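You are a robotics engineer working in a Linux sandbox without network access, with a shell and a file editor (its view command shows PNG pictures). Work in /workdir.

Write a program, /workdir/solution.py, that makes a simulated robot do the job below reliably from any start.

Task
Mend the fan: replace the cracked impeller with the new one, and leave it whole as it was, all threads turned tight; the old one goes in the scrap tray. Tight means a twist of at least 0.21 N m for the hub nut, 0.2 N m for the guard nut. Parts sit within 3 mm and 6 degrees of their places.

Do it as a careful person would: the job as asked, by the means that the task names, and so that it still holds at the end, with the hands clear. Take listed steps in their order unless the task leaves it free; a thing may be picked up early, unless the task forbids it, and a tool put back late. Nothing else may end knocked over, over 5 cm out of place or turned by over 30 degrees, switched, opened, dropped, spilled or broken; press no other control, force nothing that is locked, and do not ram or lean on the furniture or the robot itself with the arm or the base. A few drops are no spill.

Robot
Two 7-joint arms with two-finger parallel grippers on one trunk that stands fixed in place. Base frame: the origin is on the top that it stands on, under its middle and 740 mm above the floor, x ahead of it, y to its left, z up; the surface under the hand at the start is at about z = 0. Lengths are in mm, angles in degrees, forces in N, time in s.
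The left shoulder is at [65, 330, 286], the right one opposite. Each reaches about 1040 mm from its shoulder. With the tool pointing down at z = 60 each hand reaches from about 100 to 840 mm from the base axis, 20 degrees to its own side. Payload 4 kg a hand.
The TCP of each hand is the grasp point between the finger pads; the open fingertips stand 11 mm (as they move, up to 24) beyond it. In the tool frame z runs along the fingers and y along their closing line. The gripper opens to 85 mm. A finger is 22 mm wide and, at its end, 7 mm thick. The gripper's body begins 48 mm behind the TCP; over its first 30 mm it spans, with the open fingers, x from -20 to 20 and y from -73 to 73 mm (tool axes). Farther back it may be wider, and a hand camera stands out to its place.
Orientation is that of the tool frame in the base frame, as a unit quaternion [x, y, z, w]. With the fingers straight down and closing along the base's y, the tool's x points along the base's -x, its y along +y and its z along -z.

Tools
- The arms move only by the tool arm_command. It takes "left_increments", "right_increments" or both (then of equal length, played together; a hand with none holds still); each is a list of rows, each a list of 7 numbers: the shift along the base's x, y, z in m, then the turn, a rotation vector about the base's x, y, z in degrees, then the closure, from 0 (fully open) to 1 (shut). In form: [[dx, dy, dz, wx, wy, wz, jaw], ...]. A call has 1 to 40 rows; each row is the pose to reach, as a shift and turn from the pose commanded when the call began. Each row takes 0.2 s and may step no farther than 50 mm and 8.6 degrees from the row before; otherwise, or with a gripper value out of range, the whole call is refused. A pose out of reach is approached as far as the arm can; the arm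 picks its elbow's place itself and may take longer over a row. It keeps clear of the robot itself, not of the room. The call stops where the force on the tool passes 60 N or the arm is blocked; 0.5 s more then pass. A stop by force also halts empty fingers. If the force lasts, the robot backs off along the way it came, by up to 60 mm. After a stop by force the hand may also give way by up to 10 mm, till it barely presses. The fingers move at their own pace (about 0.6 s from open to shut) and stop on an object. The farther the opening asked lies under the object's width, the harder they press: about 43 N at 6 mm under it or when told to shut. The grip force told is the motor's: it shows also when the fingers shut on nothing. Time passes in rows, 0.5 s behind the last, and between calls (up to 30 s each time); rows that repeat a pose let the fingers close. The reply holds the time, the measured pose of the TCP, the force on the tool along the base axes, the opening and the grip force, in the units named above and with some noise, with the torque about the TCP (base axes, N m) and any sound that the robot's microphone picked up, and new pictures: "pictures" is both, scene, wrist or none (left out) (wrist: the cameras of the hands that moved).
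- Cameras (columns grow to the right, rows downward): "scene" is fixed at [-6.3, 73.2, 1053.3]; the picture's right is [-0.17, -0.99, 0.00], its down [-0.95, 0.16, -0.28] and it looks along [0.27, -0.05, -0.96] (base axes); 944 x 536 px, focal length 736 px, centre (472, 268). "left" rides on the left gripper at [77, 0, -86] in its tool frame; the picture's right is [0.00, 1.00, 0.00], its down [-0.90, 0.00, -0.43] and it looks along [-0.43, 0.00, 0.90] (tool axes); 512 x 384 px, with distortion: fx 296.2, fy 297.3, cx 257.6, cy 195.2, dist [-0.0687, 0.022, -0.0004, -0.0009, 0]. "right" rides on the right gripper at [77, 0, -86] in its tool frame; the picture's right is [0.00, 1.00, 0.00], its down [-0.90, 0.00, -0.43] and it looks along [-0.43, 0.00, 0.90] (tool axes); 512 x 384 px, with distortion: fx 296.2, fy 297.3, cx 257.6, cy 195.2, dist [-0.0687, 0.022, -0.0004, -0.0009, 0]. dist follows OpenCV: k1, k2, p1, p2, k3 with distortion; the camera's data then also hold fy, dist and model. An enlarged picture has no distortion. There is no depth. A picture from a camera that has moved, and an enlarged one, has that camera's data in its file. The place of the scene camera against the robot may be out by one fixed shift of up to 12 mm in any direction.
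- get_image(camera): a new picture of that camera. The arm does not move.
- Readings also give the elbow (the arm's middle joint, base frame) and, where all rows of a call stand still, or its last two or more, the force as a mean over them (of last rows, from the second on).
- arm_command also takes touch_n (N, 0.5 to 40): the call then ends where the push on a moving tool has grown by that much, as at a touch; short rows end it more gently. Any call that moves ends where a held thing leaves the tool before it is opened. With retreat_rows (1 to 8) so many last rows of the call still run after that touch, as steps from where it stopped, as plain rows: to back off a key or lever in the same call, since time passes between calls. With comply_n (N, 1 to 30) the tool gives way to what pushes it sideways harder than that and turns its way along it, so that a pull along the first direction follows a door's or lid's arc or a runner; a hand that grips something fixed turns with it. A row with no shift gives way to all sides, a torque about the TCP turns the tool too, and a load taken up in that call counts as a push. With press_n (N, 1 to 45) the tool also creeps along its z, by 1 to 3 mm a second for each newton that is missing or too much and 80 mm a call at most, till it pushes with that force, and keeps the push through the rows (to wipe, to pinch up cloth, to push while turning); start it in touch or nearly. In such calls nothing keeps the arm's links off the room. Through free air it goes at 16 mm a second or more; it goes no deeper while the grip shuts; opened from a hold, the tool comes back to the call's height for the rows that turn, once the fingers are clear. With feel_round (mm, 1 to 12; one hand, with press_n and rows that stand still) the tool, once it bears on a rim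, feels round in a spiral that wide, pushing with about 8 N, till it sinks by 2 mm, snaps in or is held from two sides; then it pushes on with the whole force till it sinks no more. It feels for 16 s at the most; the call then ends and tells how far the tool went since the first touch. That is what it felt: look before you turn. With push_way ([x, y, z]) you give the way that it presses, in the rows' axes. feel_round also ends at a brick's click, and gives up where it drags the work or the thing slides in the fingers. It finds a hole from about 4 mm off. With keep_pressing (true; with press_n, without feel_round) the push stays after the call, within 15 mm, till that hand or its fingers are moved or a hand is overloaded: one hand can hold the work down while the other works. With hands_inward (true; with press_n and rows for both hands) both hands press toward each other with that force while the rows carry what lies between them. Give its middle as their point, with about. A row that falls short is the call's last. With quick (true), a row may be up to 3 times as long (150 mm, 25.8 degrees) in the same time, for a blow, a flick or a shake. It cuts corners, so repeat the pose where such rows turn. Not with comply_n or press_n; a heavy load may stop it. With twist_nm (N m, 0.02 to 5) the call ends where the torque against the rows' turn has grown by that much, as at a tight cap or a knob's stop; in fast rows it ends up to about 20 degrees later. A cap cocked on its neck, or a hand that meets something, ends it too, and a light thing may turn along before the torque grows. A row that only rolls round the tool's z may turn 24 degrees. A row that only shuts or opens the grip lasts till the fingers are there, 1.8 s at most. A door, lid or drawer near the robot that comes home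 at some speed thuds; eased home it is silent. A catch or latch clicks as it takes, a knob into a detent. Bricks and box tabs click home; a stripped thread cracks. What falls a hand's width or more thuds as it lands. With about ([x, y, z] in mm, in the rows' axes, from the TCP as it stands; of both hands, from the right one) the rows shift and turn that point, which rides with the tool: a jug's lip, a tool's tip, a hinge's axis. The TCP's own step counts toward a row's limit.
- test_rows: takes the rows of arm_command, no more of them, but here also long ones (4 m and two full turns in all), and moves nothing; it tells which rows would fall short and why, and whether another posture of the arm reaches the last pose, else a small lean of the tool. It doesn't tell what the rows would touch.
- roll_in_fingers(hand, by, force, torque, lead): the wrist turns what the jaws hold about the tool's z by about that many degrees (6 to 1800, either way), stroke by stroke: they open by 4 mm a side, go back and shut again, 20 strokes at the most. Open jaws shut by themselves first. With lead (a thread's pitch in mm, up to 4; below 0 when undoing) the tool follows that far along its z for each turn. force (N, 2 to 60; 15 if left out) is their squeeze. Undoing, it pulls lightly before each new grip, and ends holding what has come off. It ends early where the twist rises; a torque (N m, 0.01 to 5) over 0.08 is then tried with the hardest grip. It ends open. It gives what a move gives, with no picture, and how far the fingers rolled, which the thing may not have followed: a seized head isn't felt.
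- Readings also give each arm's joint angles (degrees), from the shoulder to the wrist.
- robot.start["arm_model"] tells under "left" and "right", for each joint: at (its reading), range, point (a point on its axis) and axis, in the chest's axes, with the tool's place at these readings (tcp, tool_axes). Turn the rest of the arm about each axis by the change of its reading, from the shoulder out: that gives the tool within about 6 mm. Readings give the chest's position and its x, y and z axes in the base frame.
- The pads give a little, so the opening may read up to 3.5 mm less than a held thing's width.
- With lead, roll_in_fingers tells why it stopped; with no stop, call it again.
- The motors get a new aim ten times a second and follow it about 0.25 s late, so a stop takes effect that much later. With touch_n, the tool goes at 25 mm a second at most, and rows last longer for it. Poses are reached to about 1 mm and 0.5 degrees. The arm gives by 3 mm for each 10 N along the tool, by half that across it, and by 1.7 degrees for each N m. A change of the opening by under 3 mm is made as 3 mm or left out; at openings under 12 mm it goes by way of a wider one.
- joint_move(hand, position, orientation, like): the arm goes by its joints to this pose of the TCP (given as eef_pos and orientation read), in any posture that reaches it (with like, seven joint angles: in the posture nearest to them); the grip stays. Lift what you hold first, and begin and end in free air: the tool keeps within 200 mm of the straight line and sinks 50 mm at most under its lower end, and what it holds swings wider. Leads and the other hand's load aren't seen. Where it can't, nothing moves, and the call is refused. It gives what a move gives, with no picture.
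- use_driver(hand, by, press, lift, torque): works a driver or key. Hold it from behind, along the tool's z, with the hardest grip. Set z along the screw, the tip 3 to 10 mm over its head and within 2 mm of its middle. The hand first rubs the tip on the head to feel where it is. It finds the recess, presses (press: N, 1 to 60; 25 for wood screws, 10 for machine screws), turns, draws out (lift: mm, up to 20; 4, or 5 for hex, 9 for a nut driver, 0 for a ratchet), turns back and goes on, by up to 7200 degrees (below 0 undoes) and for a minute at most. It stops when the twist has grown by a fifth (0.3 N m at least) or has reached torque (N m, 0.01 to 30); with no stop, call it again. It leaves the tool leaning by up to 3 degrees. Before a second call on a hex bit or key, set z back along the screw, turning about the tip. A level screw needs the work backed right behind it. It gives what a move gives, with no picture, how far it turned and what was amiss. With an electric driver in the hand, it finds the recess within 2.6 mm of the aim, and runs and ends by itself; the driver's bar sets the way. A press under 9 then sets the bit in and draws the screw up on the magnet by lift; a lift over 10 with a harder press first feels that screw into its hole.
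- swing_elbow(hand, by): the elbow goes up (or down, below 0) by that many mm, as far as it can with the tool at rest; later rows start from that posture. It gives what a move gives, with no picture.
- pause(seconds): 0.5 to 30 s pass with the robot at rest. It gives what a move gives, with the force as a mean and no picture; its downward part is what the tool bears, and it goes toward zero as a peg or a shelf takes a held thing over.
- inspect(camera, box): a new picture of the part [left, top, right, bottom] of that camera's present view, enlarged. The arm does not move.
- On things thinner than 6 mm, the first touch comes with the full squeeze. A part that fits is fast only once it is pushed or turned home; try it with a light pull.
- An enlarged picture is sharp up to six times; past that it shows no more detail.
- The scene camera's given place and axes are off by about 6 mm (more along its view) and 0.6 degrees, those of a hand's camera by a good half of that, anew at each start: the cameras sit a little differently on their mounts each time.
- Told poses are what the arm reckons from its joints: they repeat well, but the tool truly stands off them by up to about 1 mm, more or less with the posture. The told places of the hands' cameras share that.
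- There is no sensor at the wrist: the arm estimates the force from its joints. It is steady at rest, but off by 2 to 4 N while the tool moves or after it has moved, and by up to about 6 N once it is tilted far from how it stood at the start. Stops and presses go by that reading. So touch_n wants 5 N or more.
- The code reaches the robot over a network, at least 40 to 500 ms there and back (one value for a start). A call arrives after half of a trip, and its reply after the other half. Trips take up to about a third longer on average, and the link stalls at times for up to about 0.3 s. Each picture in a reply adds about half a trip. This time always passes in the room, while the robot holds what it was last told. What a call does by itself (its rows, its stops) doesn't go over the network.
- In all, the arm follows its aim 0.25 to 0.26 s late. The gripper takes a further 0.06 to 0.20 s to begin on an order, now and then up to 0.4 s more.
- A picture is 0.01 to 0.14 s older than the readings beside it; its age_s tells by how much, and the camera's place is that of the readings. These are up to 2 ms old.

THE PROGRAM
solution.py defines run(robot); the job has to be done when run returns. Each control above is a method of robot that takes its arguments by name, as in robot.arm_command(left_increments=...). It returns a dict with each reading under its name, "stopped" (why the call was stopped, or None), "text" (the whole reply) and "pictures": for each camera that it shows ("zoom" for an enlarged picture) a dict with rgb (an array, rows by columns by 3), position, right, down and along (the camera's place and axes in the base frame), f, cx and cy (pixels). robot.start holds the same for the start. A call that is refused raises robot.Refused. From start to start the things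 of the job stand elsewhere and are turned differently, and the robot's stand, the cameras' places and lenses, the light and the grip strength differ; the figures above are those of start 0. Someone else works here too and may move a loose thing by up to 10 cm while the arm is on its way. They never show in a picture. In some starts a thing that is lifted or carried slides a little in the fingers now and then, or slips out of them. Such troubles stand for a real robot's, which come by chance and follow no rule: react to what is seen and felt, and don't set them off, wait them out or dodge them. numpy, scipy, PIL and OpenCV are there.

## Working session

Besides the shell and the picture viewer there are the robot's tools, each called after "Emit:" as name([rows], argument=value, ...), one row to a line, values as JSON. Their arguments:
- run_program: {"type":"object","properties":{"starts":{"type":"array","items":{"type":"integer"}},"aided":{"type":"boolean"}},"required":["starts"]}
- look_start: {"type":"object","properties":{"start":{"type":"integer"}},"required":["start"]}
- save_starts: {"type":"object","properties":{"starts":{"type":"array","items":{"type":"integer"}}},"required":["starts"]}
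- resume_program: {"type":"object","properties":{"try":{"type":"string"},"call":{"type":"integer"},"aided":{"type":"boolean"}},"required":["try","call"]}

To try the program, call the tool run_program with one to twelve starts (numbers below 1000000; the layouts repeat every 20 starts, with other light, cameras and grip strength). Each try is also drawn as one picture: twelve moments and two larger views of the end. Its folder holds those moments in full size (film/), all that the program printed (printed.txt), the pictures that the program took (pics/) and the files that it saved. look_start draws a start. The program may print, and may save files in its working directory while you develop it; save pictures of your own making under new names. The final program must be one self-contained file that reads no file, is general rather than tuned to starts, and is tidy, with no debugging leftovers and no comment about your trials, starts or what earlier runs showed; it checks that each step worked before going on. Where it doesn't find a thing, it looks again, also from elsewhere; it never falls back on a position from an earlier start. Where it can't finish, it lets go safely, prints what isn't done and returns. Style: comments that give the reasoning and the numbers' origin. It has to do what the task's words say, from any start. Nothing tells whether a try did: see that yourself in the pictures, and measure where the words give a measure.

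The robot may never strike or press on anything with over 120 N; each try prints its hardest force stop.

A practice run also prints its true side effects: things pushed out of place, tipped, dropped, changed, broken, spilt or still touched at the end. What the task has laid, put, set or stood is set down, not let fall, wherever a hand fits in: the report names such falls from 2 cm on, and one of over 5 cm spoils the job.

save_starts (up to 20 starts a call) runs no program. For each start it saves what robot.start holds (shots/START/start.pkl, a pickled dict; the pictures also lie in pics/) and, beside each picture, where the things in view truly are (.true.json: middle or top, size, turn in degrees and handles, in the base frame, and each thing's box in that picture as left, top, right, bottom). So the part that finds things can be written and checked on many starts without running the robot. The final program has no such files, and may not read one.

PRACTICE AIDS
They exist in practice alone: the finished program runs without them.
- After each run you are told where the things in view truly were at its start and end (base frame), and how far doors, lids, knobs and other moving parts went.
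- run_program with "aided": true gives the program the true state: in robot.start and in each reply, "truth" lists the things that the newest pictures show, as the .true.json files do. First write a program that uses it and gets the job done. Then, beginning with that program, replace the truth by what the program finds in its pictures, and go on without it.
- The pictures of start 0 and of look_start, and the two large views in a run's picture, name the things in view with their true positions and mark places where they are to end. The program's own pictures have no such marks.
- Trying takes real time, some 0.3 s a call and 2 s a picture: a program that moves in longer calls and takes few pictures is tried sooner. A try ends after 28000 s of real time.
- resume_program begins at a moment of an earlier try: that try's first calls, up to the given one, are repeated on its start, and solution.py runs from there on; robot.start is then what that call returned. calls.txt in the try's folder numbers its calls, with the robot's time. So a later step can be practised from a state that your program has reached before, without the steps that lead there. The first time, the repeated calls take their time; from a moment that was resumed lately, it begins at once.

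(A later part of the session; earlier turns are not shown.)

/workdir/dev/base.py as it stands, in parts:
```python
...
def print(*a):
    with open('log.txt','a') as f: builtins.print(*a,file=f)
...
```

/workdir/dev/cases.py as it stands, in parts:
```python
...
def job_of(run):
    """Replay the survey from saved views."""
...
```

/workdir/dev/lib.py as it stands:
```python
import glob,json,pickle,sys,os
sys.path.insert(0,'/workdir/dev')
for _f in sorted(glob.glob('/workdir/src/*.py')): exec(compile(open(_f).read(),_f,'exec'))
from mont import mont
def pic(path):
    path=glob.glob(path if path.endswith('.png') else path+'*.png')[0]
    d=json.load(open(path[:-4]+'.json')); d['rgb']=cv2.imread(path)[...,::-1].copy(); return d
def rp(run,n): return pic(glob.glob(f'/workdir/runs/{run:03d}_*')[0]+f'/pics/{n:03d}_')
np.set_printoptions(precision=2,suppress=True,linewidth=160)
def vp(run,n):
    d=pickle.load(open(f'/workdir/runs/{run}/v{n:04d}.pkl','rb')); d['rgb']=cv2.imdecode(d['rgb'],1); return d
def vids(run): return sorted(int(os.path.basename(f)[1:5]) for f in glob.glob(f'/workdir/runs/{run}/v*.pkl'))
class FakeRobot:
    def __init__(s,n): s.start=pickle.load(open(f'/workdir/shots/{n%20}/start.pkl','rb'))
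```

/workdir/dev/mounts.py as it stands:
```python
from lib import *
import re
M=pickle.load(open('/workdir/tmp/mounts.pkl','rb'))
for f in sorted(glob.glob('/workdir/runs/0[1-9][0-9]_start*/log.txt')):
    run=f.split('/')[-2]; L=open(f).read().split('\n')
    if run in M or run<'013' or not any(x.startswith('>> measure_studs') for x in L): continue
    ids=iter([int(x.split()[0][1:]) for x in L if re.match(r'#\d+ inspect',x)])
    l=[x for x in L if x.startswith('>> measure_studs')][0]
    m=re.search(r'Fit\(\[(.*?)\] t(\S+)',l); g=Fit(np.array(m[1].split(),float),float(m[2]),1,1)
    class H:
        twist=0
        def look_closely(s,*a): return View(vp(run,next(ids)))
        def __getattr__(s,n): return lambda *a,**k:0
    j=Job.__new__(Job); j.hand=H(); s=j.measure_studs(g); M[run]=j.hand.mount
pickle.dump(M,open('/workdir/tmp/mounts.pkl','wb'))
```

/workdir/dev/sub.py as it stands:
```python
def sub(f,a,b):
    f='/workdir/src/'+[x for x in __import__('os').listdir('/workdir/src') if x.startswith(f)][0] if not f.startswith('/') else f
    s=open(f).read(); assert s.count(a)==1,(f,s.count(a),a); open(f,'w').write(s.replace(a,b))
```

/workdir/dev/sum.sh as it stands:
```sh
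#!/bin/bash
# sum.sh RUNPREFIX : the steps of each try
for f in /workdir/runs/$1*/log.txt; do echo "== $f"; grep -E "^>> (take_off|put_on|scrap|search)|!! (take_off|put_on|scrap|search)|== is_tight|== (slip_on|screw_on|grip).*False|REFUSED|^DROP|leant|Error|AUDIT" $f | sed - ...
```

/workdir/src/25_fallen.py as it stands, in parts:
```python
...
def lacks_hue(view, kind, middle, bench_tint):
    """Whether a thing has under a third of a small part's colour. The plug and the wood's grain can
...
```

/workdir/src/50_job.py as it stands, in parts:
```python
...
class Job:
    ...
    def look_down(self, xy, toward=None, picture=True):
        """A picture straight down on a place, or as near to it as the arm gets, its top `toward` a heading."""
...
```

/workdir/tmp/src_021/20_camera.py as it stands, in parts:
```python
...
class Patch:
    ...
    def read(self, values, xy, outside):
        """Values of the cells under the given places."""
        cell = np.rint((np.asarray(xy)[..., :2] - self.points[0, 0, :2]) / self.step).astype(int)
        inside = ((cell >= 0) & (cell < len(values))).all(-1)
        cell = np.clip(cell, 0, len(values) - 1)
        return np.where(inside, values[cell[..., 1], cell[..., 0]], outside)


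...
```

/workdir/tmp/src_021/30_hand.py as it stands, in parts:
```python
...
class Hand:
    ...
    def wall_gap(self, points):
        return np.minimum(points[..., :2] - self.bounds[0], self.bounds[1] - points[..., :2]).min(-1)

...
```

Emit:
run_program(starts=[72,74,80,81,85,86,87,88,89,91,93,98], aided=true)

```text
start 72: the program ran to its end; ended at 2381 s after 1184 calls; force stops 0; side effects: none; picture: runs/023_start72/film.png
truly, at the start (base frame, mm): new impeller middle [282.0, -397.0, 14.0], turned -65.0 degrees; clamp collar middle [325.0, -120.0, 67.0], turned -90.0 degrees; fan guard middle [325.0, -120.0, 111.0], turned -90.0 degrees; hub nut middle [325.0, -120.0, 79.0], turned -90.0 degrees; guard nut middle [325.0, -20.0, 113.0], turned -90.0 degrees; guard nut middle [325.0, -220.0, 113.0], turned -90.0 degrees; cracked impeller middle [325.0, -122.0, 48.0], turned -90.0 degrees; fan scrap top [213.0, 131.0, 4.0], turned -72.0 degrees; freezer fan leaflet middle [608.0, -169.0, 133.0], turned -95.0 degrees; square punch middle [476.0, 333.0, 21.0], turned -90.0 degrees; round punch middle [414.0, 333.0, 21.0], turned -90.0 degrees; scrap tray middle [213.0, 131.0, 14.0], turned -72.0 degrees
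truly, at the end (base frame, mm): new impeller middle [327.0, -120.0, 48.0], turned -19.0 degrees; clamp collar middle [325.0, -120.0, 67.0], turned -92.0 degrees; fan guard middle [325.0, -120.0, 111.0], turned -90.0 degrees; hub nut middle [325.0, -120.0, 80.0], turned -152.0 degrees; guard nut middle [325.0, -20.0, 113.0], turned -179.0 degrees; guard nut middle [325.0, -220.0, 113.0], turned -113.0 degrees; cracked impeller middle [210.0, 135.0, 18.0], turned -172.0 degrees; fan scrap top [211.0, 135.0, 4.0], turned -71.0 degrees; freezer fan leaflet middle [608.0, -169.0, 133.0], turned -95.0 degrees

start 74: the program ran to its end; ended at 963 s after 507 calls; force stops 0; side effects: none; picture: runs/023_start74/film.png
truly, at the start (base frame, mm): new impeller middle [363.0, -375.0, 14.0], turned 22.0 degrees; clamp collar middle [325.0, -120.0, 67.0], turned -90.0 degrees; fan guard middle [325.0, -120.0, 111.0], turned -90.0 degrees; hub nut middle [325.0, -120.0, 79.0], turned -90.0 degrees; guard nut middle [325.0, -20.0, 113.0], turned -90.0 degrees; guard nut middle [325.0, -220.0, 113.0], turned -90.0 degrees; cracked impeller middle [325.0, -122.0, 48.0], turned -90.0 degrees; fan scrap top [188.0, 146.0, 4.0], turned -67.0 degrees; freezer fan leaflet middle [570.0, -40.0, 133.0], turned -92.0 degrees
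truly, at the end (base frame, mm): new impeller middle [363.0, -376.0, 14.0], turned 22.0 degrees; clamp collar middle [325.0, -120.0, 67.0], turned -90.0 degrees; fan guard middle [325.0, -120.0, 111.0], turned -90.0 degrees; hub nut middle [325.0, -120.0, 79.0], turned -90.0 degrees; guard nut middle [325.0, -20.0, 113.0], turned -90.0 degrees; guard nut middle [-25.0, -689.0, 13.0], turned 85.0 degrees; cracked impeller middle [325.0, -122.0, 48.0], turned -90.0 degrees; fan scrap top [188.0, 146.0, 4.0], turned -67.0 degrees; freezer fan leaflet middle [570.0, -40.0, 133.0], turned -92.0 degrees; thumb nut middle [245.0, 568.0, 8.0], turned -90.0 degrees
The fan isn't mended: the guard nut isn't to be found.
The guard nut is not where it was.
The guard nut is in its place in the fan.
The guard is in its place in the fan.
The hub nut is in its place in the fan.
The collar is in its place in the fan.
The cracked impeller is in its place in the fan.
The new impeller is off the fan.

start 80: the program ran to its end; ended at 1639 s after 892 calls; force stops 0; side effects: none; picture: runs/023_start80/film.png
truly, at the start (base frame, mm): new impeller middle [210.0, -241.0, 14.0], turned 176.0 degrees; clamp collar middle [325.0, 80.0, 67.0], turned -90.0 degrees; fan guard middle [325.0, 80.0, 111.0], turned -90.0 degrees; hub nut middle [325.0, 80.0, 79.0], turned -90.0 degrees; guard nut middle [325.0, 180.0, 113.0], turned -90.0 degrees; guard nut middle [325.0, -20.0, 113.0], turned -90.0 degrees; cracked impeller middle [325.0, 78.0, 48.0], turned -90.0 degrees; fan scrap top [275.0, 341.0, 4.0], turned -101.0 degrees; freezer fan leaflet middle [583.0, 31.0, 133.0], turned -90.0 degrees; scrap tray middle [275.0, 341.0, 14.0], turned -101.0 degrees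; round punch middle [414.0, 533.0, 21.0], turned -90.0 degrees; round mould middle [330.0, 518.0, 10.0], turned -78.0 degrees; square punch middle [476.0, 533.0, 21.0], turned -90.0 degrees; square mould middle [249.0, 518.0, 10.0], turned -78.0 degrees
truly, at the end (base frame, mm): new impeller middle [324.0, 82.0, 48.0], turned 127.0 degrees; clamp collar middle [325.0, 80.0, 67.0], turned 94.0 degrees; fan guard middle [324.0, 81.0, 111.0], turned -90.0 degrees; hub nut middle [325.0, 80.0, 80.0], turned -133.0 degrees; guard nut middle [325.0, 180.0, 113.0], turned -105.0 degrees; guard nut middle [325.0, -20.0, 113.0], turned -164.0 degrees; cracked impeller middle [277.0, 342.0, 18.0], turned -75.0 degrees; fan scrap top [275.0, 341.0, 4.0], turned -101.0 degrees; freezer fan leaflet middle [585.0, 37.0, 133.0], turned -89.0 degrees; round mould middle [249.0, 595.0, 10.0], turned -99.0 degrees; square mould middle [249.0, 673.0, 10.0], turned -84.0 degrees

start 81: the program ran to its end; ended at 2614 s after 1384 calls; force stops 0; side effects: none; picture: runs/023_start81/film.png
truly, at the start (base frame, mm): new impeller middle [262.0, -351.0, 14.0], turned -45.0 degrees; clamp collar middle [325.0, -20.0, 67.0], turned -90.0 degrees; fan guard middle [325.0, -20.0, 111.0], turned -90.0 degrees; hub nut middle [325.0, -20.0, 79.0], turned -90.0 degrees; guard nut middle [325.0, 80.0, 113.0], turned -90.0 degrees; guard nut middle [325.0, -120.0, 113.0], turned -90.0 degrees; cracked impeller middle [325.0, -22.0, 48.0], turned -90.0 degrees; fan scrap top [260.0, 261.0, 4.0], turned -96.0 degrees; freezer fan leaflet middle [573.0, 2.0, 133.0], turned -85.0 degrees; scrap tray middle [260.0, 261.0, 14.0], turned -96.0 degrees
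truly, at the end (base frame, mm): new impeller middle [325.0, -22.0, 48.0], turned -90.0 degrees; clamp collar middle [325.0, -19.0, 67.0], turned -178.0 degrees; fan guard middle [325.0, -21.0, 111.0], turned -90.0 degrees; hub nut middle [325.0, -20.0, 80.0], turned -143.0 degrees; guard nut middle [325.0, 80.0, 113.0], turned -176.0 degrees; guard nut middle [325.0, -120.0, 113.0], turned -167.0 degrees; cracked impeller middle [262.0, 260.0, 18.0], turned -88.0 degrees; fan scrap top [260.0, 261.0, 4.0], turned -96.0 degrees; freezer fan leaflet middle [573.0, 2.0, 133.0], turned -85.0 degrees; thumb nut middle [245.0, 668.0, 8.0], turned -90.0 degrees; square mould middle [249.0, 573.0, 10.0], turned -84.0 degrees

start 85: the program ran to its end; ended at 1921 s after 1046 calls; force stops 0; side effects: none; picture: runs/023_start85/film.png
truly, at the start (base frame, mm): new impeller middle [384.0, -245.0, 14.0], turned 173.0 degrees; clamp collar middle [325.0, -20.0, 67.0], turned -90.0 degrees; fan guard middle [325.0, -20.0, 111.0], turned -90.0 degrees; hub nut middle [325.0, -20.0, 79.0], turned -90.0 degrees; guard nut middle [325.0, 80.0, 113.0], turned -90.0 degrees; guard nut middle [325.0, -120.0, 113.0], turned -90.0 degrees; cracked impeller middle [325.0, -22.0, 48.0], turned -90.0 degrees; fan scrap top [337.0, 254.0, 4.0], turned -97.0 degrees; scrap tray middle [337.0, 254.0, 14.0], turned -97.0 degrees; square punch middle [476.0, 433.0, 21.0], turned -90.0 degrees; round punch middle [414.0, 433.0, 21.0], turned -90.0 degrees; freezer fan leaflet middle [621.0, -61.0, 133.0], turned -91.0 degrees; round punch middle [476.0, 495.0, 21.0], turned -90.0 degrees; round mould middle [330.0, 418.0, 10.0], turned -78.0 degrees; square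 punch middle [414.0, 495.0, 21.0], turned -90.0 degrees; square mould middle [250.0, 418.0, 10.0], turned -78.0 degrees
truly, at the end (base frame, mm): new impeller middle [323.0, -20.0, 48.0], turned -164.0 degrees; fan guard middle [325.0, -20.0, 111.0], turned -90.0 degrees; guard nut middle [325.0, 80.0, 113.0], turned 180.0 degrees; guard nut middle [325.0, -120.0, 113.0], turned -174.0 degrees; cracked impeller middle [337.0, 253.0, 18.0], turned -71.0 degrees; fan scrap top [337.0, 254.0, 4.0], turned -97.0 degrees; thumb nut middle [245.0, 668.0, 8.0], turned -90.0 degrees; square mould middle [249.0, 573.0, 10.0], turned -84.0 degrees; freezer fan leaflet middle [621.0, -61.0, 133.0], turned -91.0 degrees

start 86: the program ran to its end; ended at 1605 s after 886 calls; force stops 0; side effects: none; picture: runs/023_start86/film.png
truly, at the start (base frame, mm): new impeller middle [199.0, -261.0, 14.0], turned -86.0 degrees; clamp collar middle [325.0, -20.0, 67.0], turned -90.0 degrees; fan guard middle [325.0, -20.0, 111.0], turned -90.0 degrees; hub nut middle [325.0, -20.0, 79.0], turned -90.0 degrees; guard nut middle [325.0, 80.0, 113.0], turned -90.0 degrees; guard nut middle [325.0, -120.0, 113.0], turned -90.0 degrees; cracked impeller middle [325.0, -22.0, 48.0], turned -90.0 degrees; fan scrap top [262.0, 273.0, 4.0], turned -90.0 degrees; freezer fan leaflet middle [579.0, 32.0, 133.0], turned -90.0 degrees; scrap tray middle [262.0, 273.0, 14.0], turned -90.0 degrees; round punch middle [414.0, 433.0, 21.0], turned -90.0 degrees; square punch middle [476.0, 433.0, 21.0], turned -90.0 degrees; round mould middle [330.0, 418.0, 10.0], turned -78.0 degrees; square mould middle [250.0, 418.0, 10.0], turned -78.0 degrees; square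 punch middle [414.0, 495.0, 21.0], turned -90.0 degrees; round punch middle [476.0, 495.0, 21.0], turned -90.0 degrees
truly, at the end (base frame, mm): new impeller middle [323.0, -20.0, 48.0], turned -162.0 degrees; clamp collar middle [325.0, -19.0, 67.0], turned -99.0 degrees; fan guard middle [326.0, -20.0, 111.0], turned -90.0 degrees; hub nut middle [325.0, -20.0, 80.0], turned -55.0 degrees; guard nut middle [325.0, 80.0, 113.0], turned -178.0 degrees; guard nut middle [325.0, -120.0, 113.0], turned -175.0 degrees; cracked impeller middle [263.0, 272.0, 18.0], turned -87.0 degrees; fan scrap top [262.0, 273.0, 4.0], turned -90.0 degrees; freezer fan leaflet middle [579.0, 32.0, 133.0], turned -90.0 degrees

start 87: the program ran to its end; ended at 1759 s after 990 calls; force stops 0; side effects: none; picture: runs/023_start87/film.png
truly, at the start (base frame, mm): new impeller middle [279.0, -301.0, 14.0], turned 28.0 degrees; clamp collar middle [275.0, 30.0, 67.0], turned -90.0 degrees; fan guard middle [275.0, 30.0, 111.0], turned -90.0 degrees; hub nut middle [275.0, 30.0, 79.0], turned -90.0 degrees; guard nut middle [275.0, 130.0, 113.0], turned -90.0 degrees; guard nut middle [275.0, -70.0, 113.0], turned -90.0 degrees; cracked impeller middle [275.0, 28.0, 48.0], turned -90.0 degrees; freezer fan leaflet middle [533.0, 41.0, 133.0], turned -86.0 degrees; scrap tray middle [246.0, 303.0, 14.0], turned -99.0 degrees; round punch middle [364.0, 483.0, 21.0], turned -90.0 degrees; square punch middle [426.0, 483.0, 21.0], turned -90.0 degrees; round mould middle [280.0, 468.0, 10.0], turned -78.0 degrees; square punch middle [364.0, 545.0, 21.0], turned -90.0 degrees; round punch middle [426.0, 545.0, 21.0], turned -90.0 degrees; square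 mould middle [200.0, 467.0, 10.0], turned -78.0 degrees; square mould middle [280.0, 545.0, 10.0], turned -99.0 degrees
truly, at the end (base frame, mm): new impeller middle [277.0, 32.0, 48.0], turned 54.0 degrees; clamp collar middle [275.0, 30.0, 67.0], turned -90.0 degrees; fan guard middle [275.0, 30.0, 111.0], turned -90.0 degrees; hub nut middle [275.0, 30.0, 80.0], turned -142.0 degrees; guard nut middle [275.0, 130.0, 113.0], turned 178.0 degrees; guard nut middle [275.0, -70.0, 113.0], turned -50.0 degrees; cracked impeller middle [247.0, 300.0, 18.0], turned -96.0 degrees; fan scrap top [246.0, 303.0, 4.0], turned -99.0 degrees; freezer fan leaflet middle [533.0, 41.0, 133.0], turned -86.0 degrees; square mould middle [200.0, 623.0, 10.0], turned -84.0 degrees; round mould middle [200.0, 545.0, 10.0], turned -99.0 degrees; round mould middle [280.0, 623.0, 10.0], turned -84.0 degrees

start 88: the program ran to its end; ended at 2053 s after 1169 calls; force stops 0; side effects: none; picture: runs/023_start88/film.png
truly, at the start (base frame, mm): new impeller middle [209.0, -372.0, 14.0], turned -96.0 degrees; clamp collar middle [325.0, -70.0, 67.0], turned -90.0 degrees; fan guard middle [325.0, -70.0, 111.0], turned -90.0 degrees; hub nut middle [325.0, -70.0, 79.0], turned -90.0 degrees; guard nut middle [325.0, 30.0, 113.0], turned -90.0 degrees; guard nut middle [325.0, -170.0, 113.0], turned -90.0 degrees; cracked impeller middle [325.0, -72.0, 48.0], turned -90.0 degrees; fan scrap top [279.0, 194.0, 4.0], turned -83.0 degrees; freezer fan leaflet middle [582.0, 2.0, 133.0], turned -97.0 degrees; scrap tray middle [279.0, 194.0, 14.0], turned -83.0 degrees
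truly, at the end (base frame, mm): new impeller middle [327.0, -70.0, 48.0], turned -19.0 degrees; clamp collar middle [325.0, -70.0, 67.0], turned -58.0 degrees; fan guard middle [325.0, -70.0, 111.0], turned -89.0 degrees; hub nut middle [325.0, -70.0, 80.0], turned -150.0 degrees; guard nut middle [325.0, 30.0, 113.0], turned -166.0 degrees; guard nut middle [325.0, -170.0, 113.0], turned -166.0 degrees; cracked impeller middle [280.0, 191.0, 18.0], turned -68.0 degrees; fan scrap top [279.0, 194.0, 4.0], turned -83.0 degrees; freezer fan leaflet middle [582.0, 2.0, 133.0], turned -97.0 degrees; thumb nut middle [245.0, 618.0, 8.0], turned -90.0 degrees

start 89: the program ran to its end; ended at 1373 s after 590 calls; force stops 0; side effects: fan nut on the floor; picture: runs/023_start89/film.png
truly, at the start (base frame, mm): new impeller middle [159.0, -589.0, 14.0], turned -45.0 degrees; clamp collar middle [325.0, -320.0, 67.0], turned -90.0 degrees; fan guard middle [325.0, -320.0, 111.0], turned -90.0 degrees; hub nut middle [325.0, -320.0, 79.0], turned -90.0 degrees; guard nut middle [325.0, -220.0, 113.0], turned -90.0 degrees; guard nut middle [325.0, -420.0, 113.0], turned -90.0 degrees; cracked impeller middle [325.0, -322.0, 48.0], turned -90.0 degrees; fan scrap top [443.0, -45.0, 4.0], turned -94.0 degrees; scrap tray middle [443.0, -45.0, 14.0], turned -94.0 degrees; square punch middle [476.0, 133.0, 21.0], turned -90.0 degrees; round punch middle [414.0, 133.0, 21.0], turned -90.0 degrees; freezer fan leaflet middle [585.0, -424.0, 133.0], turned -90.0 degrees; round mould middle [330.0, 118.0, 10.0], turned -78.0 degrees; round punch middle [476.0, 195.0, 21.0], turned -90.0 degrees; square punch middle [414.0, 195.0, 21.0], turned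 -90.0 degrees; square mould middle [250.0, 118.0, 10.0], turned -78.0 degrees
truly, at the end (base frame, mm): new impeller middle [159.0, -589.0, 14.0], turned -45.0 degrees; clamp collar middle [325.0, -320.0, 67.0], turned -90.0 degrees; fan guard middle [325.0, -320.0, 111.0], turned -90.0 degrees; hub nut middle [325.0, -320.0, 79.0], turned -90.0 degrees; guard nut middle [-1421.0, -893.0, -727.0], turned -171.0 degrees; cracked impeller middle [325.0, -322.0, 48.0], turned -90.0 degrees; fan scrap top [443.0, -45.0, 4.0], turned -94.0 degrees; scrap tray middle [443.0, -45.0, 14.0], turned -94.0 degrees; round punch middle [414.0, 133.0, 21.0], turned -90.0 degrees; square punch middle [476.0, 133.0, 21.0], turned -90.0 degrees; round mould middle [330.0, 118.0, 10.0], turned -78.0 degrees; square punch middle [414.0, 195.0, 21.0], turned -90.0 degrees; square mould middle [250.0, 118.0, 10.0], turned -78.0 degrees
The fan isn't mended: the guard nut isn't to be found.
The guard nut is off the fan.
The guard nut is not where it was.
The guard is in its place in the fan.
The hub nut is in its place in the fan.
The collar is in its place in the fan.
The cracked impeller is in its place in the fan.
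The new impeller is off the fan.

start 91: the program ran to its end; ended at 1374 s after 785 calls; force stops 0; side effects: none; picture: runs/023_start91/film.png
truly, at the start (base frame, mm): new impeller middle [290.0, -351.0, 14.0], turned 91.0 degrees; clamp collar middle [275.0, -70.0, 67.0], turned -90.0 degrees; fan guard middle [275.0, -70.0, 111.0], turned -90.0 degrees; hub nut middle [275.0, -70.0, 79.0], turned -90.0 degrees; guard nut middle [275.0, 30.0, 113.0], turned -90.0 degrees; guard nut middle [275.0, -170.0, 113.0], turned -90.0 degrees; cracked impeller middle [275.0, -72.0, 48.0], turned -90.0 degrees; fan scrap top [336.0, 218.0, 4.0], turned -93.0 degrees; scrap tray middle [336.0, 218.0, 14.0], turned -93.0 degrees; freezer fan leaflet middle [573.0, -69.0, 133.0], turned -90.0 degrees
truly, at the end (base frame, mm): new impeller middle [274.0, -69.0, 48.0], turned 125.0 degrees; clamp collar middle [276.0, -70.0, 67.0], turned -88.0 degrees; fan guard middle [276.0, -71.0, 111.0], turned -90.0 degrees; hub nut middle [275.0, -70.0, 80.0], turned -142.0 degrees; guard nut middle [275.0, 30.0, 113.0], turned -179.0 degrees; guard nut middle [275.0, -170.0, 113.0], turned -173.0 degrees; cracked impeller middle [336.0, 216.0, 18.0], turned -96.0 degrees; fan scrap top [336.0, 218.0, 4.0], turned -93.0 degrees; freezer fan leaflet middle [573.0, -69.0, 133.0], turned -90.0 degrees; thumb nut middle [195.0, 618.0, 8.0], turned -90.0 degrees; square mould middle [199.0, 523.0, 10.0], turned -84.0 degrees

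start 93: the program ran to its end; ended at 1662 s after 889 calls; force stops 0; side effects: none; picture: runs/023_start93/film.png
truly, at the start (base frame, mm): new impeller middle [67.0, -749.0, 14.0], turned 30.0 degrees; clamp collar middle [275.0, -570.0, 67.0], turned -90.0 degrees; fan guard middle [275.0, -570.0, 111.0], turned -90.0 degrees; hub nut middle [275.0, -570.0, 79.0], turned -90.0 degrees; guard nut middle [275.0, -470.0, 113.0], turned -90.0 degrees; guard nut middle [275.0, -670.0, 113.0], turned -90.0 degrees; cracked impeller middle [275.0, -572.0, 48.0], turned -90.0 degrees; fan scrap top [294.0, -315.0, 4.0], turned -83.0 degrees; square punch middle [426.0, -117.0, 21.0], turned -90.0 degrees; round punch middle [426.0, -55.0, 21.0], turned -90.0 degrees; square punch middle [426.0, 7.0, 21.0], turned -90.0 degrees; round punch middle [364.0, -117.0, 21.0], turned -90.0 degrees; square punch middle [364.0, -55.0, 21.0], turned -90.0 degrees; round punch middle [364.0, 7.0, 21.0], turned -90.0 degrees; square mould middle [280.0, -55.0, 10.0], turned -99.0 degrees; round mould middle [280.0, -132.0, 10.0], turned -78.0 degrees
truly, at the end (base frame, mm): new impeller middle [276.0, -568.0, 48.0], turned 53.0 degrees; fan guard middle [275.0, -571.0, 111.0], turned -90.0 degrees; hub nut middle [275.0, -570.0, 80.0], turned -152.0 degrees; guard nut middle [275.0, -470.0, 113.0], turned -164.0 degrees; guard nut middle [275.0, -670.0, 113.0], turned -165.0 degrees; cracked impeller middle [297.0, -316.0, 18.0], turned -39.0 degrees; fan scrap top [294.0, -315.0, 4.0], turned -83.0 degrees; freezer fan leaflet middle [542.0, -664.0, 133.0], turned -99.0 degrees

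start 98: the program ran to its end; ended at 1868 s after 969 calls; force stops 0; side effects: none; picture: runs/023_start98/film.png
truly, at the start (base frame, mm): new impeller middle [327.0, -230.0, 14.0], turned 126.0 degrees; clamp collar middle [325.0, 30.0, 67.0], turned -90.0 degrees; fan guard middle [325.0, 30.0, 111.0], turned -90.0 degrees; hub nut middle [325.0, 30.0, 79.0], turned -90.0 degrees; guard nut middle [325.0, 130.0, 113.0], turned -90.0 degrees; guard nut middle [325.0, -70.0, 113.0], turned -90.0 degrees; cracked impeller middle [325.0, 28.0, 48.0], turned -90.0 degrees; square punch middle [476.0, 483.0, 21.0], turned -90.0 degrees; round punch middle [414.0, 483.0, 21.0], turned -90.0 degrees; round punch middle [476.0, 545.0, 21.0], turned -90.0 degrees; freezer fan leaflet middle [591.0, -37.0, 133.0], turned -80.0 degrees; square punch middle [414.0, 545.0, 21.0], turned -90.0 degrees; round mould middle [330.0, 468.0, 10.0], turned -78.0 degrees; square punch middle [476.0, 607.0, 21.0], turned -90.0 degrees; round punch middle [414.0, 607.0, 21.0], turned -90.0 degrees; square mould middle [330.0, 545.0, 10.0], turned -99.0 degrees
truly, at the end (base frame, mm):
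```

```bash
cd /workdir; (cd dev; python3 mounts.py >/dev/null 2>&1); dev/sum.sh 023 | sed -E 's/!Mishap a part has left the fingers/!/g; s/>> search \[([a-z ]+)<[A-Z]+[^|]*/S/g; s/>> take_off \[([a-z ]+)<FOUND/F:/g; s/guard nut/gn/g; s/hub nut/hn/g; s/new impeller/new/g; s/>> scrap \[\]/scrap/g; s/DROP [0-9 ]+/D/g; s/\]\[[^|]*/~/g; s#/workdir/runs/##' | cut -c1-620; tail -12 runs/023_start98/log.txt | cut -c1-170; cat runs/023_start98/printed.txt
```

```text
== 023_start72/log.txt
-gn|D|!|S|-gn|-guard|-hn|-collar|scrap|D|!|S|scrap|+new|grip=NO|S|+new|+collar|+hn|True|+guard|+gn|True|+gn|True|
== 023_start74/log.txt
-gn|D|!|S|!Stuck the gn isn't to be found|
== 023_start80/log.txt
-gn|-gn|D|!|S|F: [337 70 121]>]|D|!|S|-guard|-hn|-collar|scrap|+new|+collar|D|!|S|F: [ 388 -243 12~|+collar|grip=NO|F: [ 602 -319 10 ~|S|F: [ 620 -301 13~|+collar|+hn|True|+guard|+gn|True|+gn|True|
== 023_start81/log.txt
-gn|-gn|-guard|-hn|-collar|D|!|S|REFUSED joint_move it found no way there; nothing moved|F: [ 490 -619 13~|S|REFUSED joint_move it found no way there; nothing moved|REFUSED joint_move it found no way there; nothing moved|F: [ 391 -440 18~|scrap|D|!|S|scrap|+new|+collar|grip=NO|F: [ 621 -538 10 ~|S|F: [ 619 -538 13~|D|!|S|F: [ 589 -528 1.9~|+collar|grip=NO|F: [ 344 -379 10 ~|S|REFUSED joint_move it found no way there; nothing moved|REFUSED joint_move it found no way there; nothing moved|F: [ 617 -340 14~|+collar|+hn|True|+guard|+gn|True|+gn|True|
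== 023_start85/log.txt
-gn|-gn|-guard|D|!|S|F: [ 344 -102 99]>]|-hn|-collar|scrap|+new|+collar|!|S|+collar|+hn|D|!|S|F: [ 410 -152 -0.5]>]|grip=NO|F: [ 410 -152 14~|S|F: [ 636 -378 14~|+hn|grip=NO|S|+hn|D|!|S|F: [ 611 -343 0.6]>]|grip=NO|F: [ 611 -343 15~|S|F: [ 636 -385 15~|+hn|True|+guard|+gn|True|+gn|True|
== 023_start86/log.txt
-gn|D|!|S|-gn|-guard|-hn|D|!|S|-collar|scrap|S|F: [265 -11 0.4]>]|+new|+collar|+hn|D|!|S|F: [ 446 -404 2.2~|+hn|True|+guard|+gn|True|+gn|True|
== 023_start87/log.txt
-gn|D|!|S|F: [ 245 -220 -0.8]>]|grip=NO|F: [ 245 -220 15~|D|!|S|F: [ 247 -218 19~|S|F: [ 605 -268 14~|S|F: [ 301 -177 12~|-gn|-guard|D|!|S|F: [ 357 -270 17~|-hn|-collar|scrap|+new|+collar|+hn|True|+guard|+gn|True|+gn|grip=NO|S|F: [ 596 -275 0.8~|+gn|True|
== 023_start88/log.txt
-gn|D|!|S|F: [ 597 -675 12~|S|F: [ 322 -498 14~|D|!|S|-gn|-guard|-hn|-collar|D|!|S|scrap|+new|+collar|+hn|True|+guard|+gn|True|+gn|grip=NO|F: [ 546 -533 16 ~|S|F: [ 573 -519 14~|+gn|True|
== 023_start89/log.txt
-gn|D|!|S|-gn|D|!|S|!Stuck the gn isn't to be found|
== 023_start91/log.txt
-gn|D|!|S|-gn|-guard|-hn|-collar|scrap|+new|grip=NO|S|+new|+collar|+hn|D|!|S|+hn|True|+guard|+gn|True|+gn|True|
== 023_start93/log.txt
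-gn|-gn|-guard|-hn|-collar|scrap|+new|+collar|D|!|S|+collar|grip=NO|F: [ 134 -776 10 ~|S|F: [ 101 -770 18~|+collar|+hn|True|+guard|D|!|S|F: [ 271 -794 7.7~|+guard|+gn|True|+gn|True|
== 023_start98/log.txt
-gn|D|!|S|F: [336 -34 104]>]|grip=NO|F: [336 -34 120~|S|F: [ 613 -376 14 ~|-gn|-guard|-hn|-collar|scrap|D|!|S|REFUSED joint_move it found no way there; nothing moved|scrap|grip=NO|S|REFUSED joint_move it found no way there; nothing moved|REFUSED joint_move it found no way there; nothing moved|scrap|+new|+collar|D|!|S|+collar|+hn|True|+guard|+gn|True|+gn|grip=NO|S|+gn|True|
  == sight [, guard nut<FITTED [324.8 -71.2 105. ]>, 8] -> True
>> sight [, guard nut<FITTED [325.7 129.1 105. ]>, 8]
#964 inspect {'camera': 'right', 'box': [188, 115, 238, 152]}
  == find_round [v964, K16, [325.67 129.08 121.  ], 8] -> [Fit([325.06 128.85 121.  ] t0.00 s0.999 sh0.83)]
  == sight [, guard nut<FITTED [325.1 128.8 105. ]>, 8] -> True
>> sight [, guard<FITTED [325.5  28.5 100. ]>, 8]
#965 get_image {'camera': 'right'}
  == find_guard [v965, [325.5   28.51 105.  ], 8] -> [Fit([324.66  28.97 105.  ] t89.87 s1.001 sh0.84), Fit([324.65  28.97 105.  ] t89.85 s1.001 sh0.83), Fit([324.65  28.
  == sight [, guard<FITTED [324.7  29.  100. ]>, 8] -> True
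>> stand_clear []
>> let_be []
#966 stand_clear/move t1867.8 p[304.5 2.4 409.6] e[0.11 25.31 -126.37] F[0.3 -1.2 0.7] Tz 0.17 w85.2 g0.1 q[50 -4 -2 97 0 61 0]  
```

View /workdir/runs/023_start98/film.png

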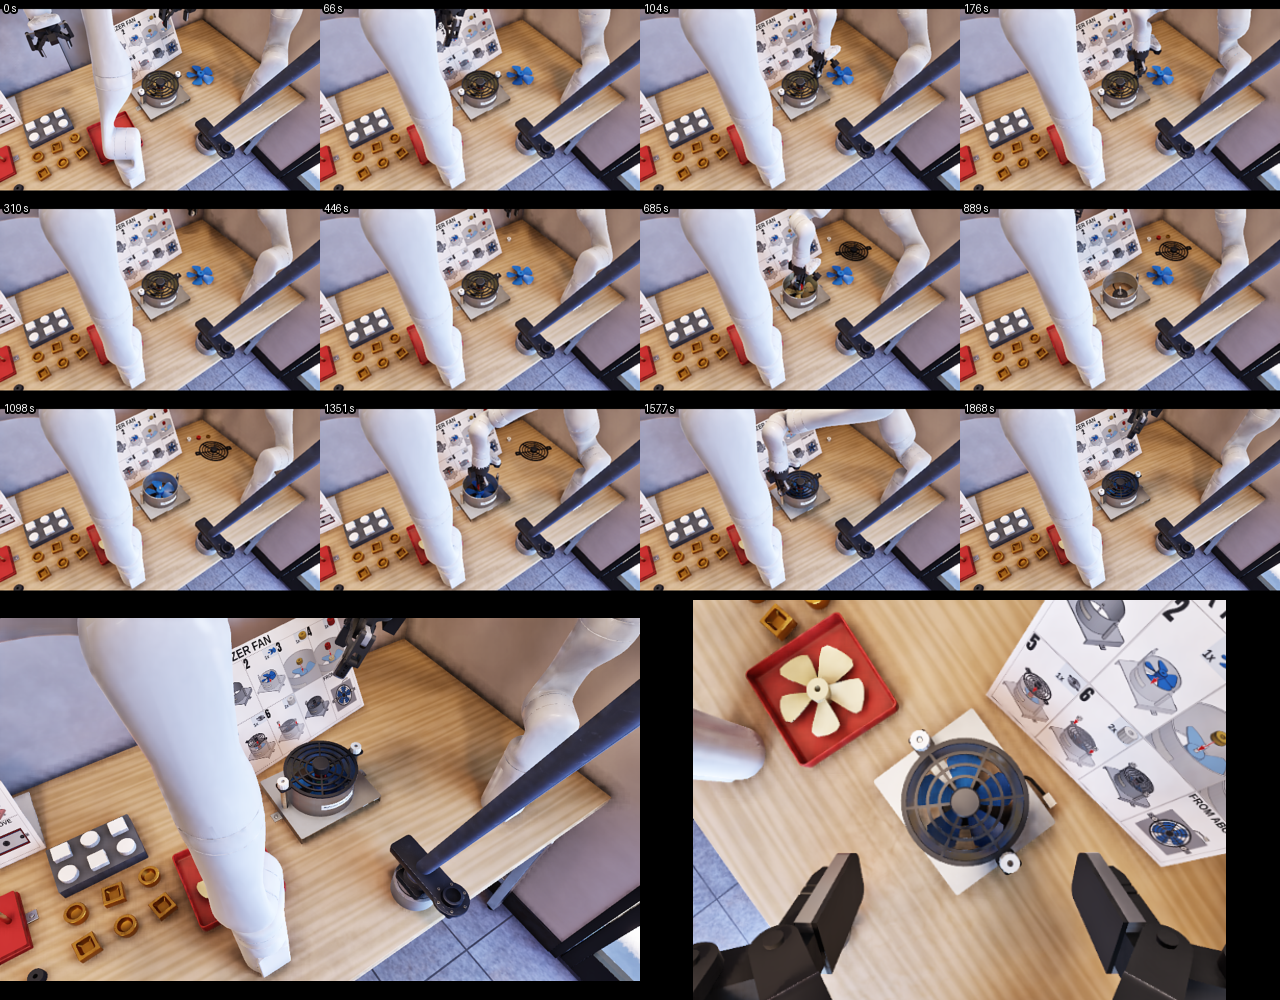

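```bash
cd /workdir && grep TRUE runs/023_start98/log.txt | tail -6; python3 - <<'E'
import sys; sys.path.insert(0,'/workdir/dev')
from sub import sub
sub('40','''        self.room = self.tint = None
''','''        self.room = self.tint = self.front = None
''')
sub('40','''        # Walls may stand right at the bench's back and sides.
        inner = points[self.room > 100][:, :2]
        self.hand.bounds = np.array([(-np.inf, inner[:, 1].min() - 100), inner.max(0) + 100])
''','''        inner = points[self.room > 100][:, :2]
        self.front, right = inner.min(0) - 100
        # Walls may stand right at the bench's back and sides.
        self.hand.bounds = np.array([(-np.inf, right), inner.max(0) + 100])
''')
sub('50','''        hand, kind = self.hand, part.kind
        top = self.look_down(near, toward)''','''        hand, bench, kind = self.hand, self.bench, part.kind
        top = self.look_down(near, toward)''')
sub('50','''bench, which begins at about x = 0, on''','''bench, on''')
sub('50','''lacks_hue(view, kind, place, self.bench.tint) / 4''','''lacks_hue(view, kind, place, bench.tint) / 4''')
sub('50','''min(place[0], hand.wall_gap(place)) > 0]''','''place[0] > bench.front and hand.wall_gap(place) > 0]''')
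sub('50','''[self.bench.plug] if''','''[bench.plug] if''')
E
cd dev; cat > t28.py <<'E'
from cases import *
import multiprocessing as mp
cv2.setNumThreads(1)
def one(r):
    j=job_of(r); return f"{r[9:]}:{j.bench.front-j.bench.fan[0]:.0f}"
seen={int(r.split('start')[1])%20:r for r in sorted(M) if r[:3]>='019'}
with mp.Pool(2) as p: print(*p.map(one,list(seen.values())))
E
OMP_NUM_THREADS=1 python3 t28.py
```

```text
   TRUE fan guard (446.0, -431.0, 11.0) -108.0 0
   TRUE hub nut (585.0, -429.0, 8.0) 149.0 0
   TRUE clamp collar (566.0, -490.0, 5.0) -161.0 0
   TRUE cracked impeller (292.0, 266.0, 27.0) 96.0 161
   TRUE scrap tray (243.0, 320.0, 14.0) -94.0 0
   TRUE cracked impeller (307.0, 275.0, 27.0) 88.0 162
80:-275 81:-305 62:-335 63:-400 64:-360 85:-380 86:-350 87:-340 88:-320 89:-375 70:-365 91:-285 79:-375 72:-360 74:-400 75:-370 76:-335 77:-395 98:-310 93:-375
```

```bash
cd /workdir && python3 - <<'E'
import sys; sys.path.insert(0,'/workdir/dev')
from sub import sub
sub('40','''        self.room = self.tint = self.front = None
''','''        self.room = self.tint = None
''')
sub('40','''        inner = points[self.room > 100][:, :2]
        self.front, right = inner.min(0) - 100
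        # Walls may stand right at the bench's back and sides.
        self.hand.bounds = np.array([(-np.inf, right), inner.max(0) + 100])
''','''        # Walls may stand right at the bench's back and sides.
        inner = points[self.room > 100][:, :2]
        self.hand.bounds = np.array([(-np.inf, inner[:, 1].min() - 100), inner.max(0) + 100])
''')
sub('50','''place[0] > bench.front and hand.wall_gap''','''hand.wall_gap''')
E
cat src/*.py > tmp/final.py; python3 - <<'E'
import ast,re,collections
s=open('/workdir/tmp/final.py').read(); t=ast.parse(s)
words=collections.Counter()
for n in ast.walk(t):
    if isinstance(n,ast.Name) and isinstance(n.ctx,ast.Load): words[n.id]+=1
    if isinstance(n,ast.Attribute) and isinstance(n.ctx,ast.Load): words[n.attr]+=1
for n in ast.walk(t):
    if isinstance(n,(ast.FunctionDef,ast.ClassDef)) and not words[n.name] and not n.name.startswith('__'): print('unused def',n.name)
    if isinstance(n,ast.alias) and not words[n.asname or n.name]: print('unused import',n.name)
    if isinstance(n,ast.Attribute) and isinstance(n.ctx,ast.Store) and not words[n.attr]: print('unused attr',n.attr)
    if isinstance(n,ast.Name) and isinstance(n.ctx,ast.Store) and not words[n.id] and n.id!='_': print('unused name',n.id,n.lineno)
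    if isinstance(n,ast.FunctionDef):
        loads={m.id for m in ast.walk(n) if isinstance(m,ast.Name) and isinstance(m.ctx,ast.Load)}
        for m in ast.walk(n):
            if isinstance(m,ast.Name) and isinstance(m.ctx,ast.Store) and m.id not in loads and m.id!='_': print('unused local',n.name,m.id)
            if isinstance(m,ast.arg) and m.arg not in loads and m.arg!='self': print('unused arg',n.name,m.arg)
L=s.split('\n'); print(len(L),'lines; >120:',[(i+1,len(l)) for i,l in enumerate(L) if len(l)>120])
for i,l in enumerate(L):
    if l.startswith('# ----'): print(i+1,[x=='' for x in L[i-3:i]],L[i+1]=='',l[66:])
print([ (n.name,n.end_lineno-n.lineno) for n in ast.walk(t) if isinstance(n,ast.FunctionDef) and n.end_lineno-n.lineno>33])
print(re.findall(r'.*\b(?:trial|debug|earlier run|practice|TODO|start \d)\b.*',s))
E
```

```text
unused def run
1680 lines; >120: [(172, 123), (451, 123), (503, 123), (578, 126), (821, 122), (934, 121), (937, 123), (946, 122), (1110, 127), (1192, 123), (1285, 125)]
23 [False, False, True] True  the fan's parts
174 [False, False, True] True  cameras
255 [False, True, True] True  finding outlines
340 [False, True, True] True  finding things
424 [True, True, True] True  finding a part in any pose
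543 [False, False, True] True  the arm
838 [False, True, True] True  the bench
961 [False, True, True] True  choosing a grip
1075 [False, False, True] True  the job
[('measure_studs', 35), ('survey', 39), ('travel', 38), ('grip', 45)]
[]
```

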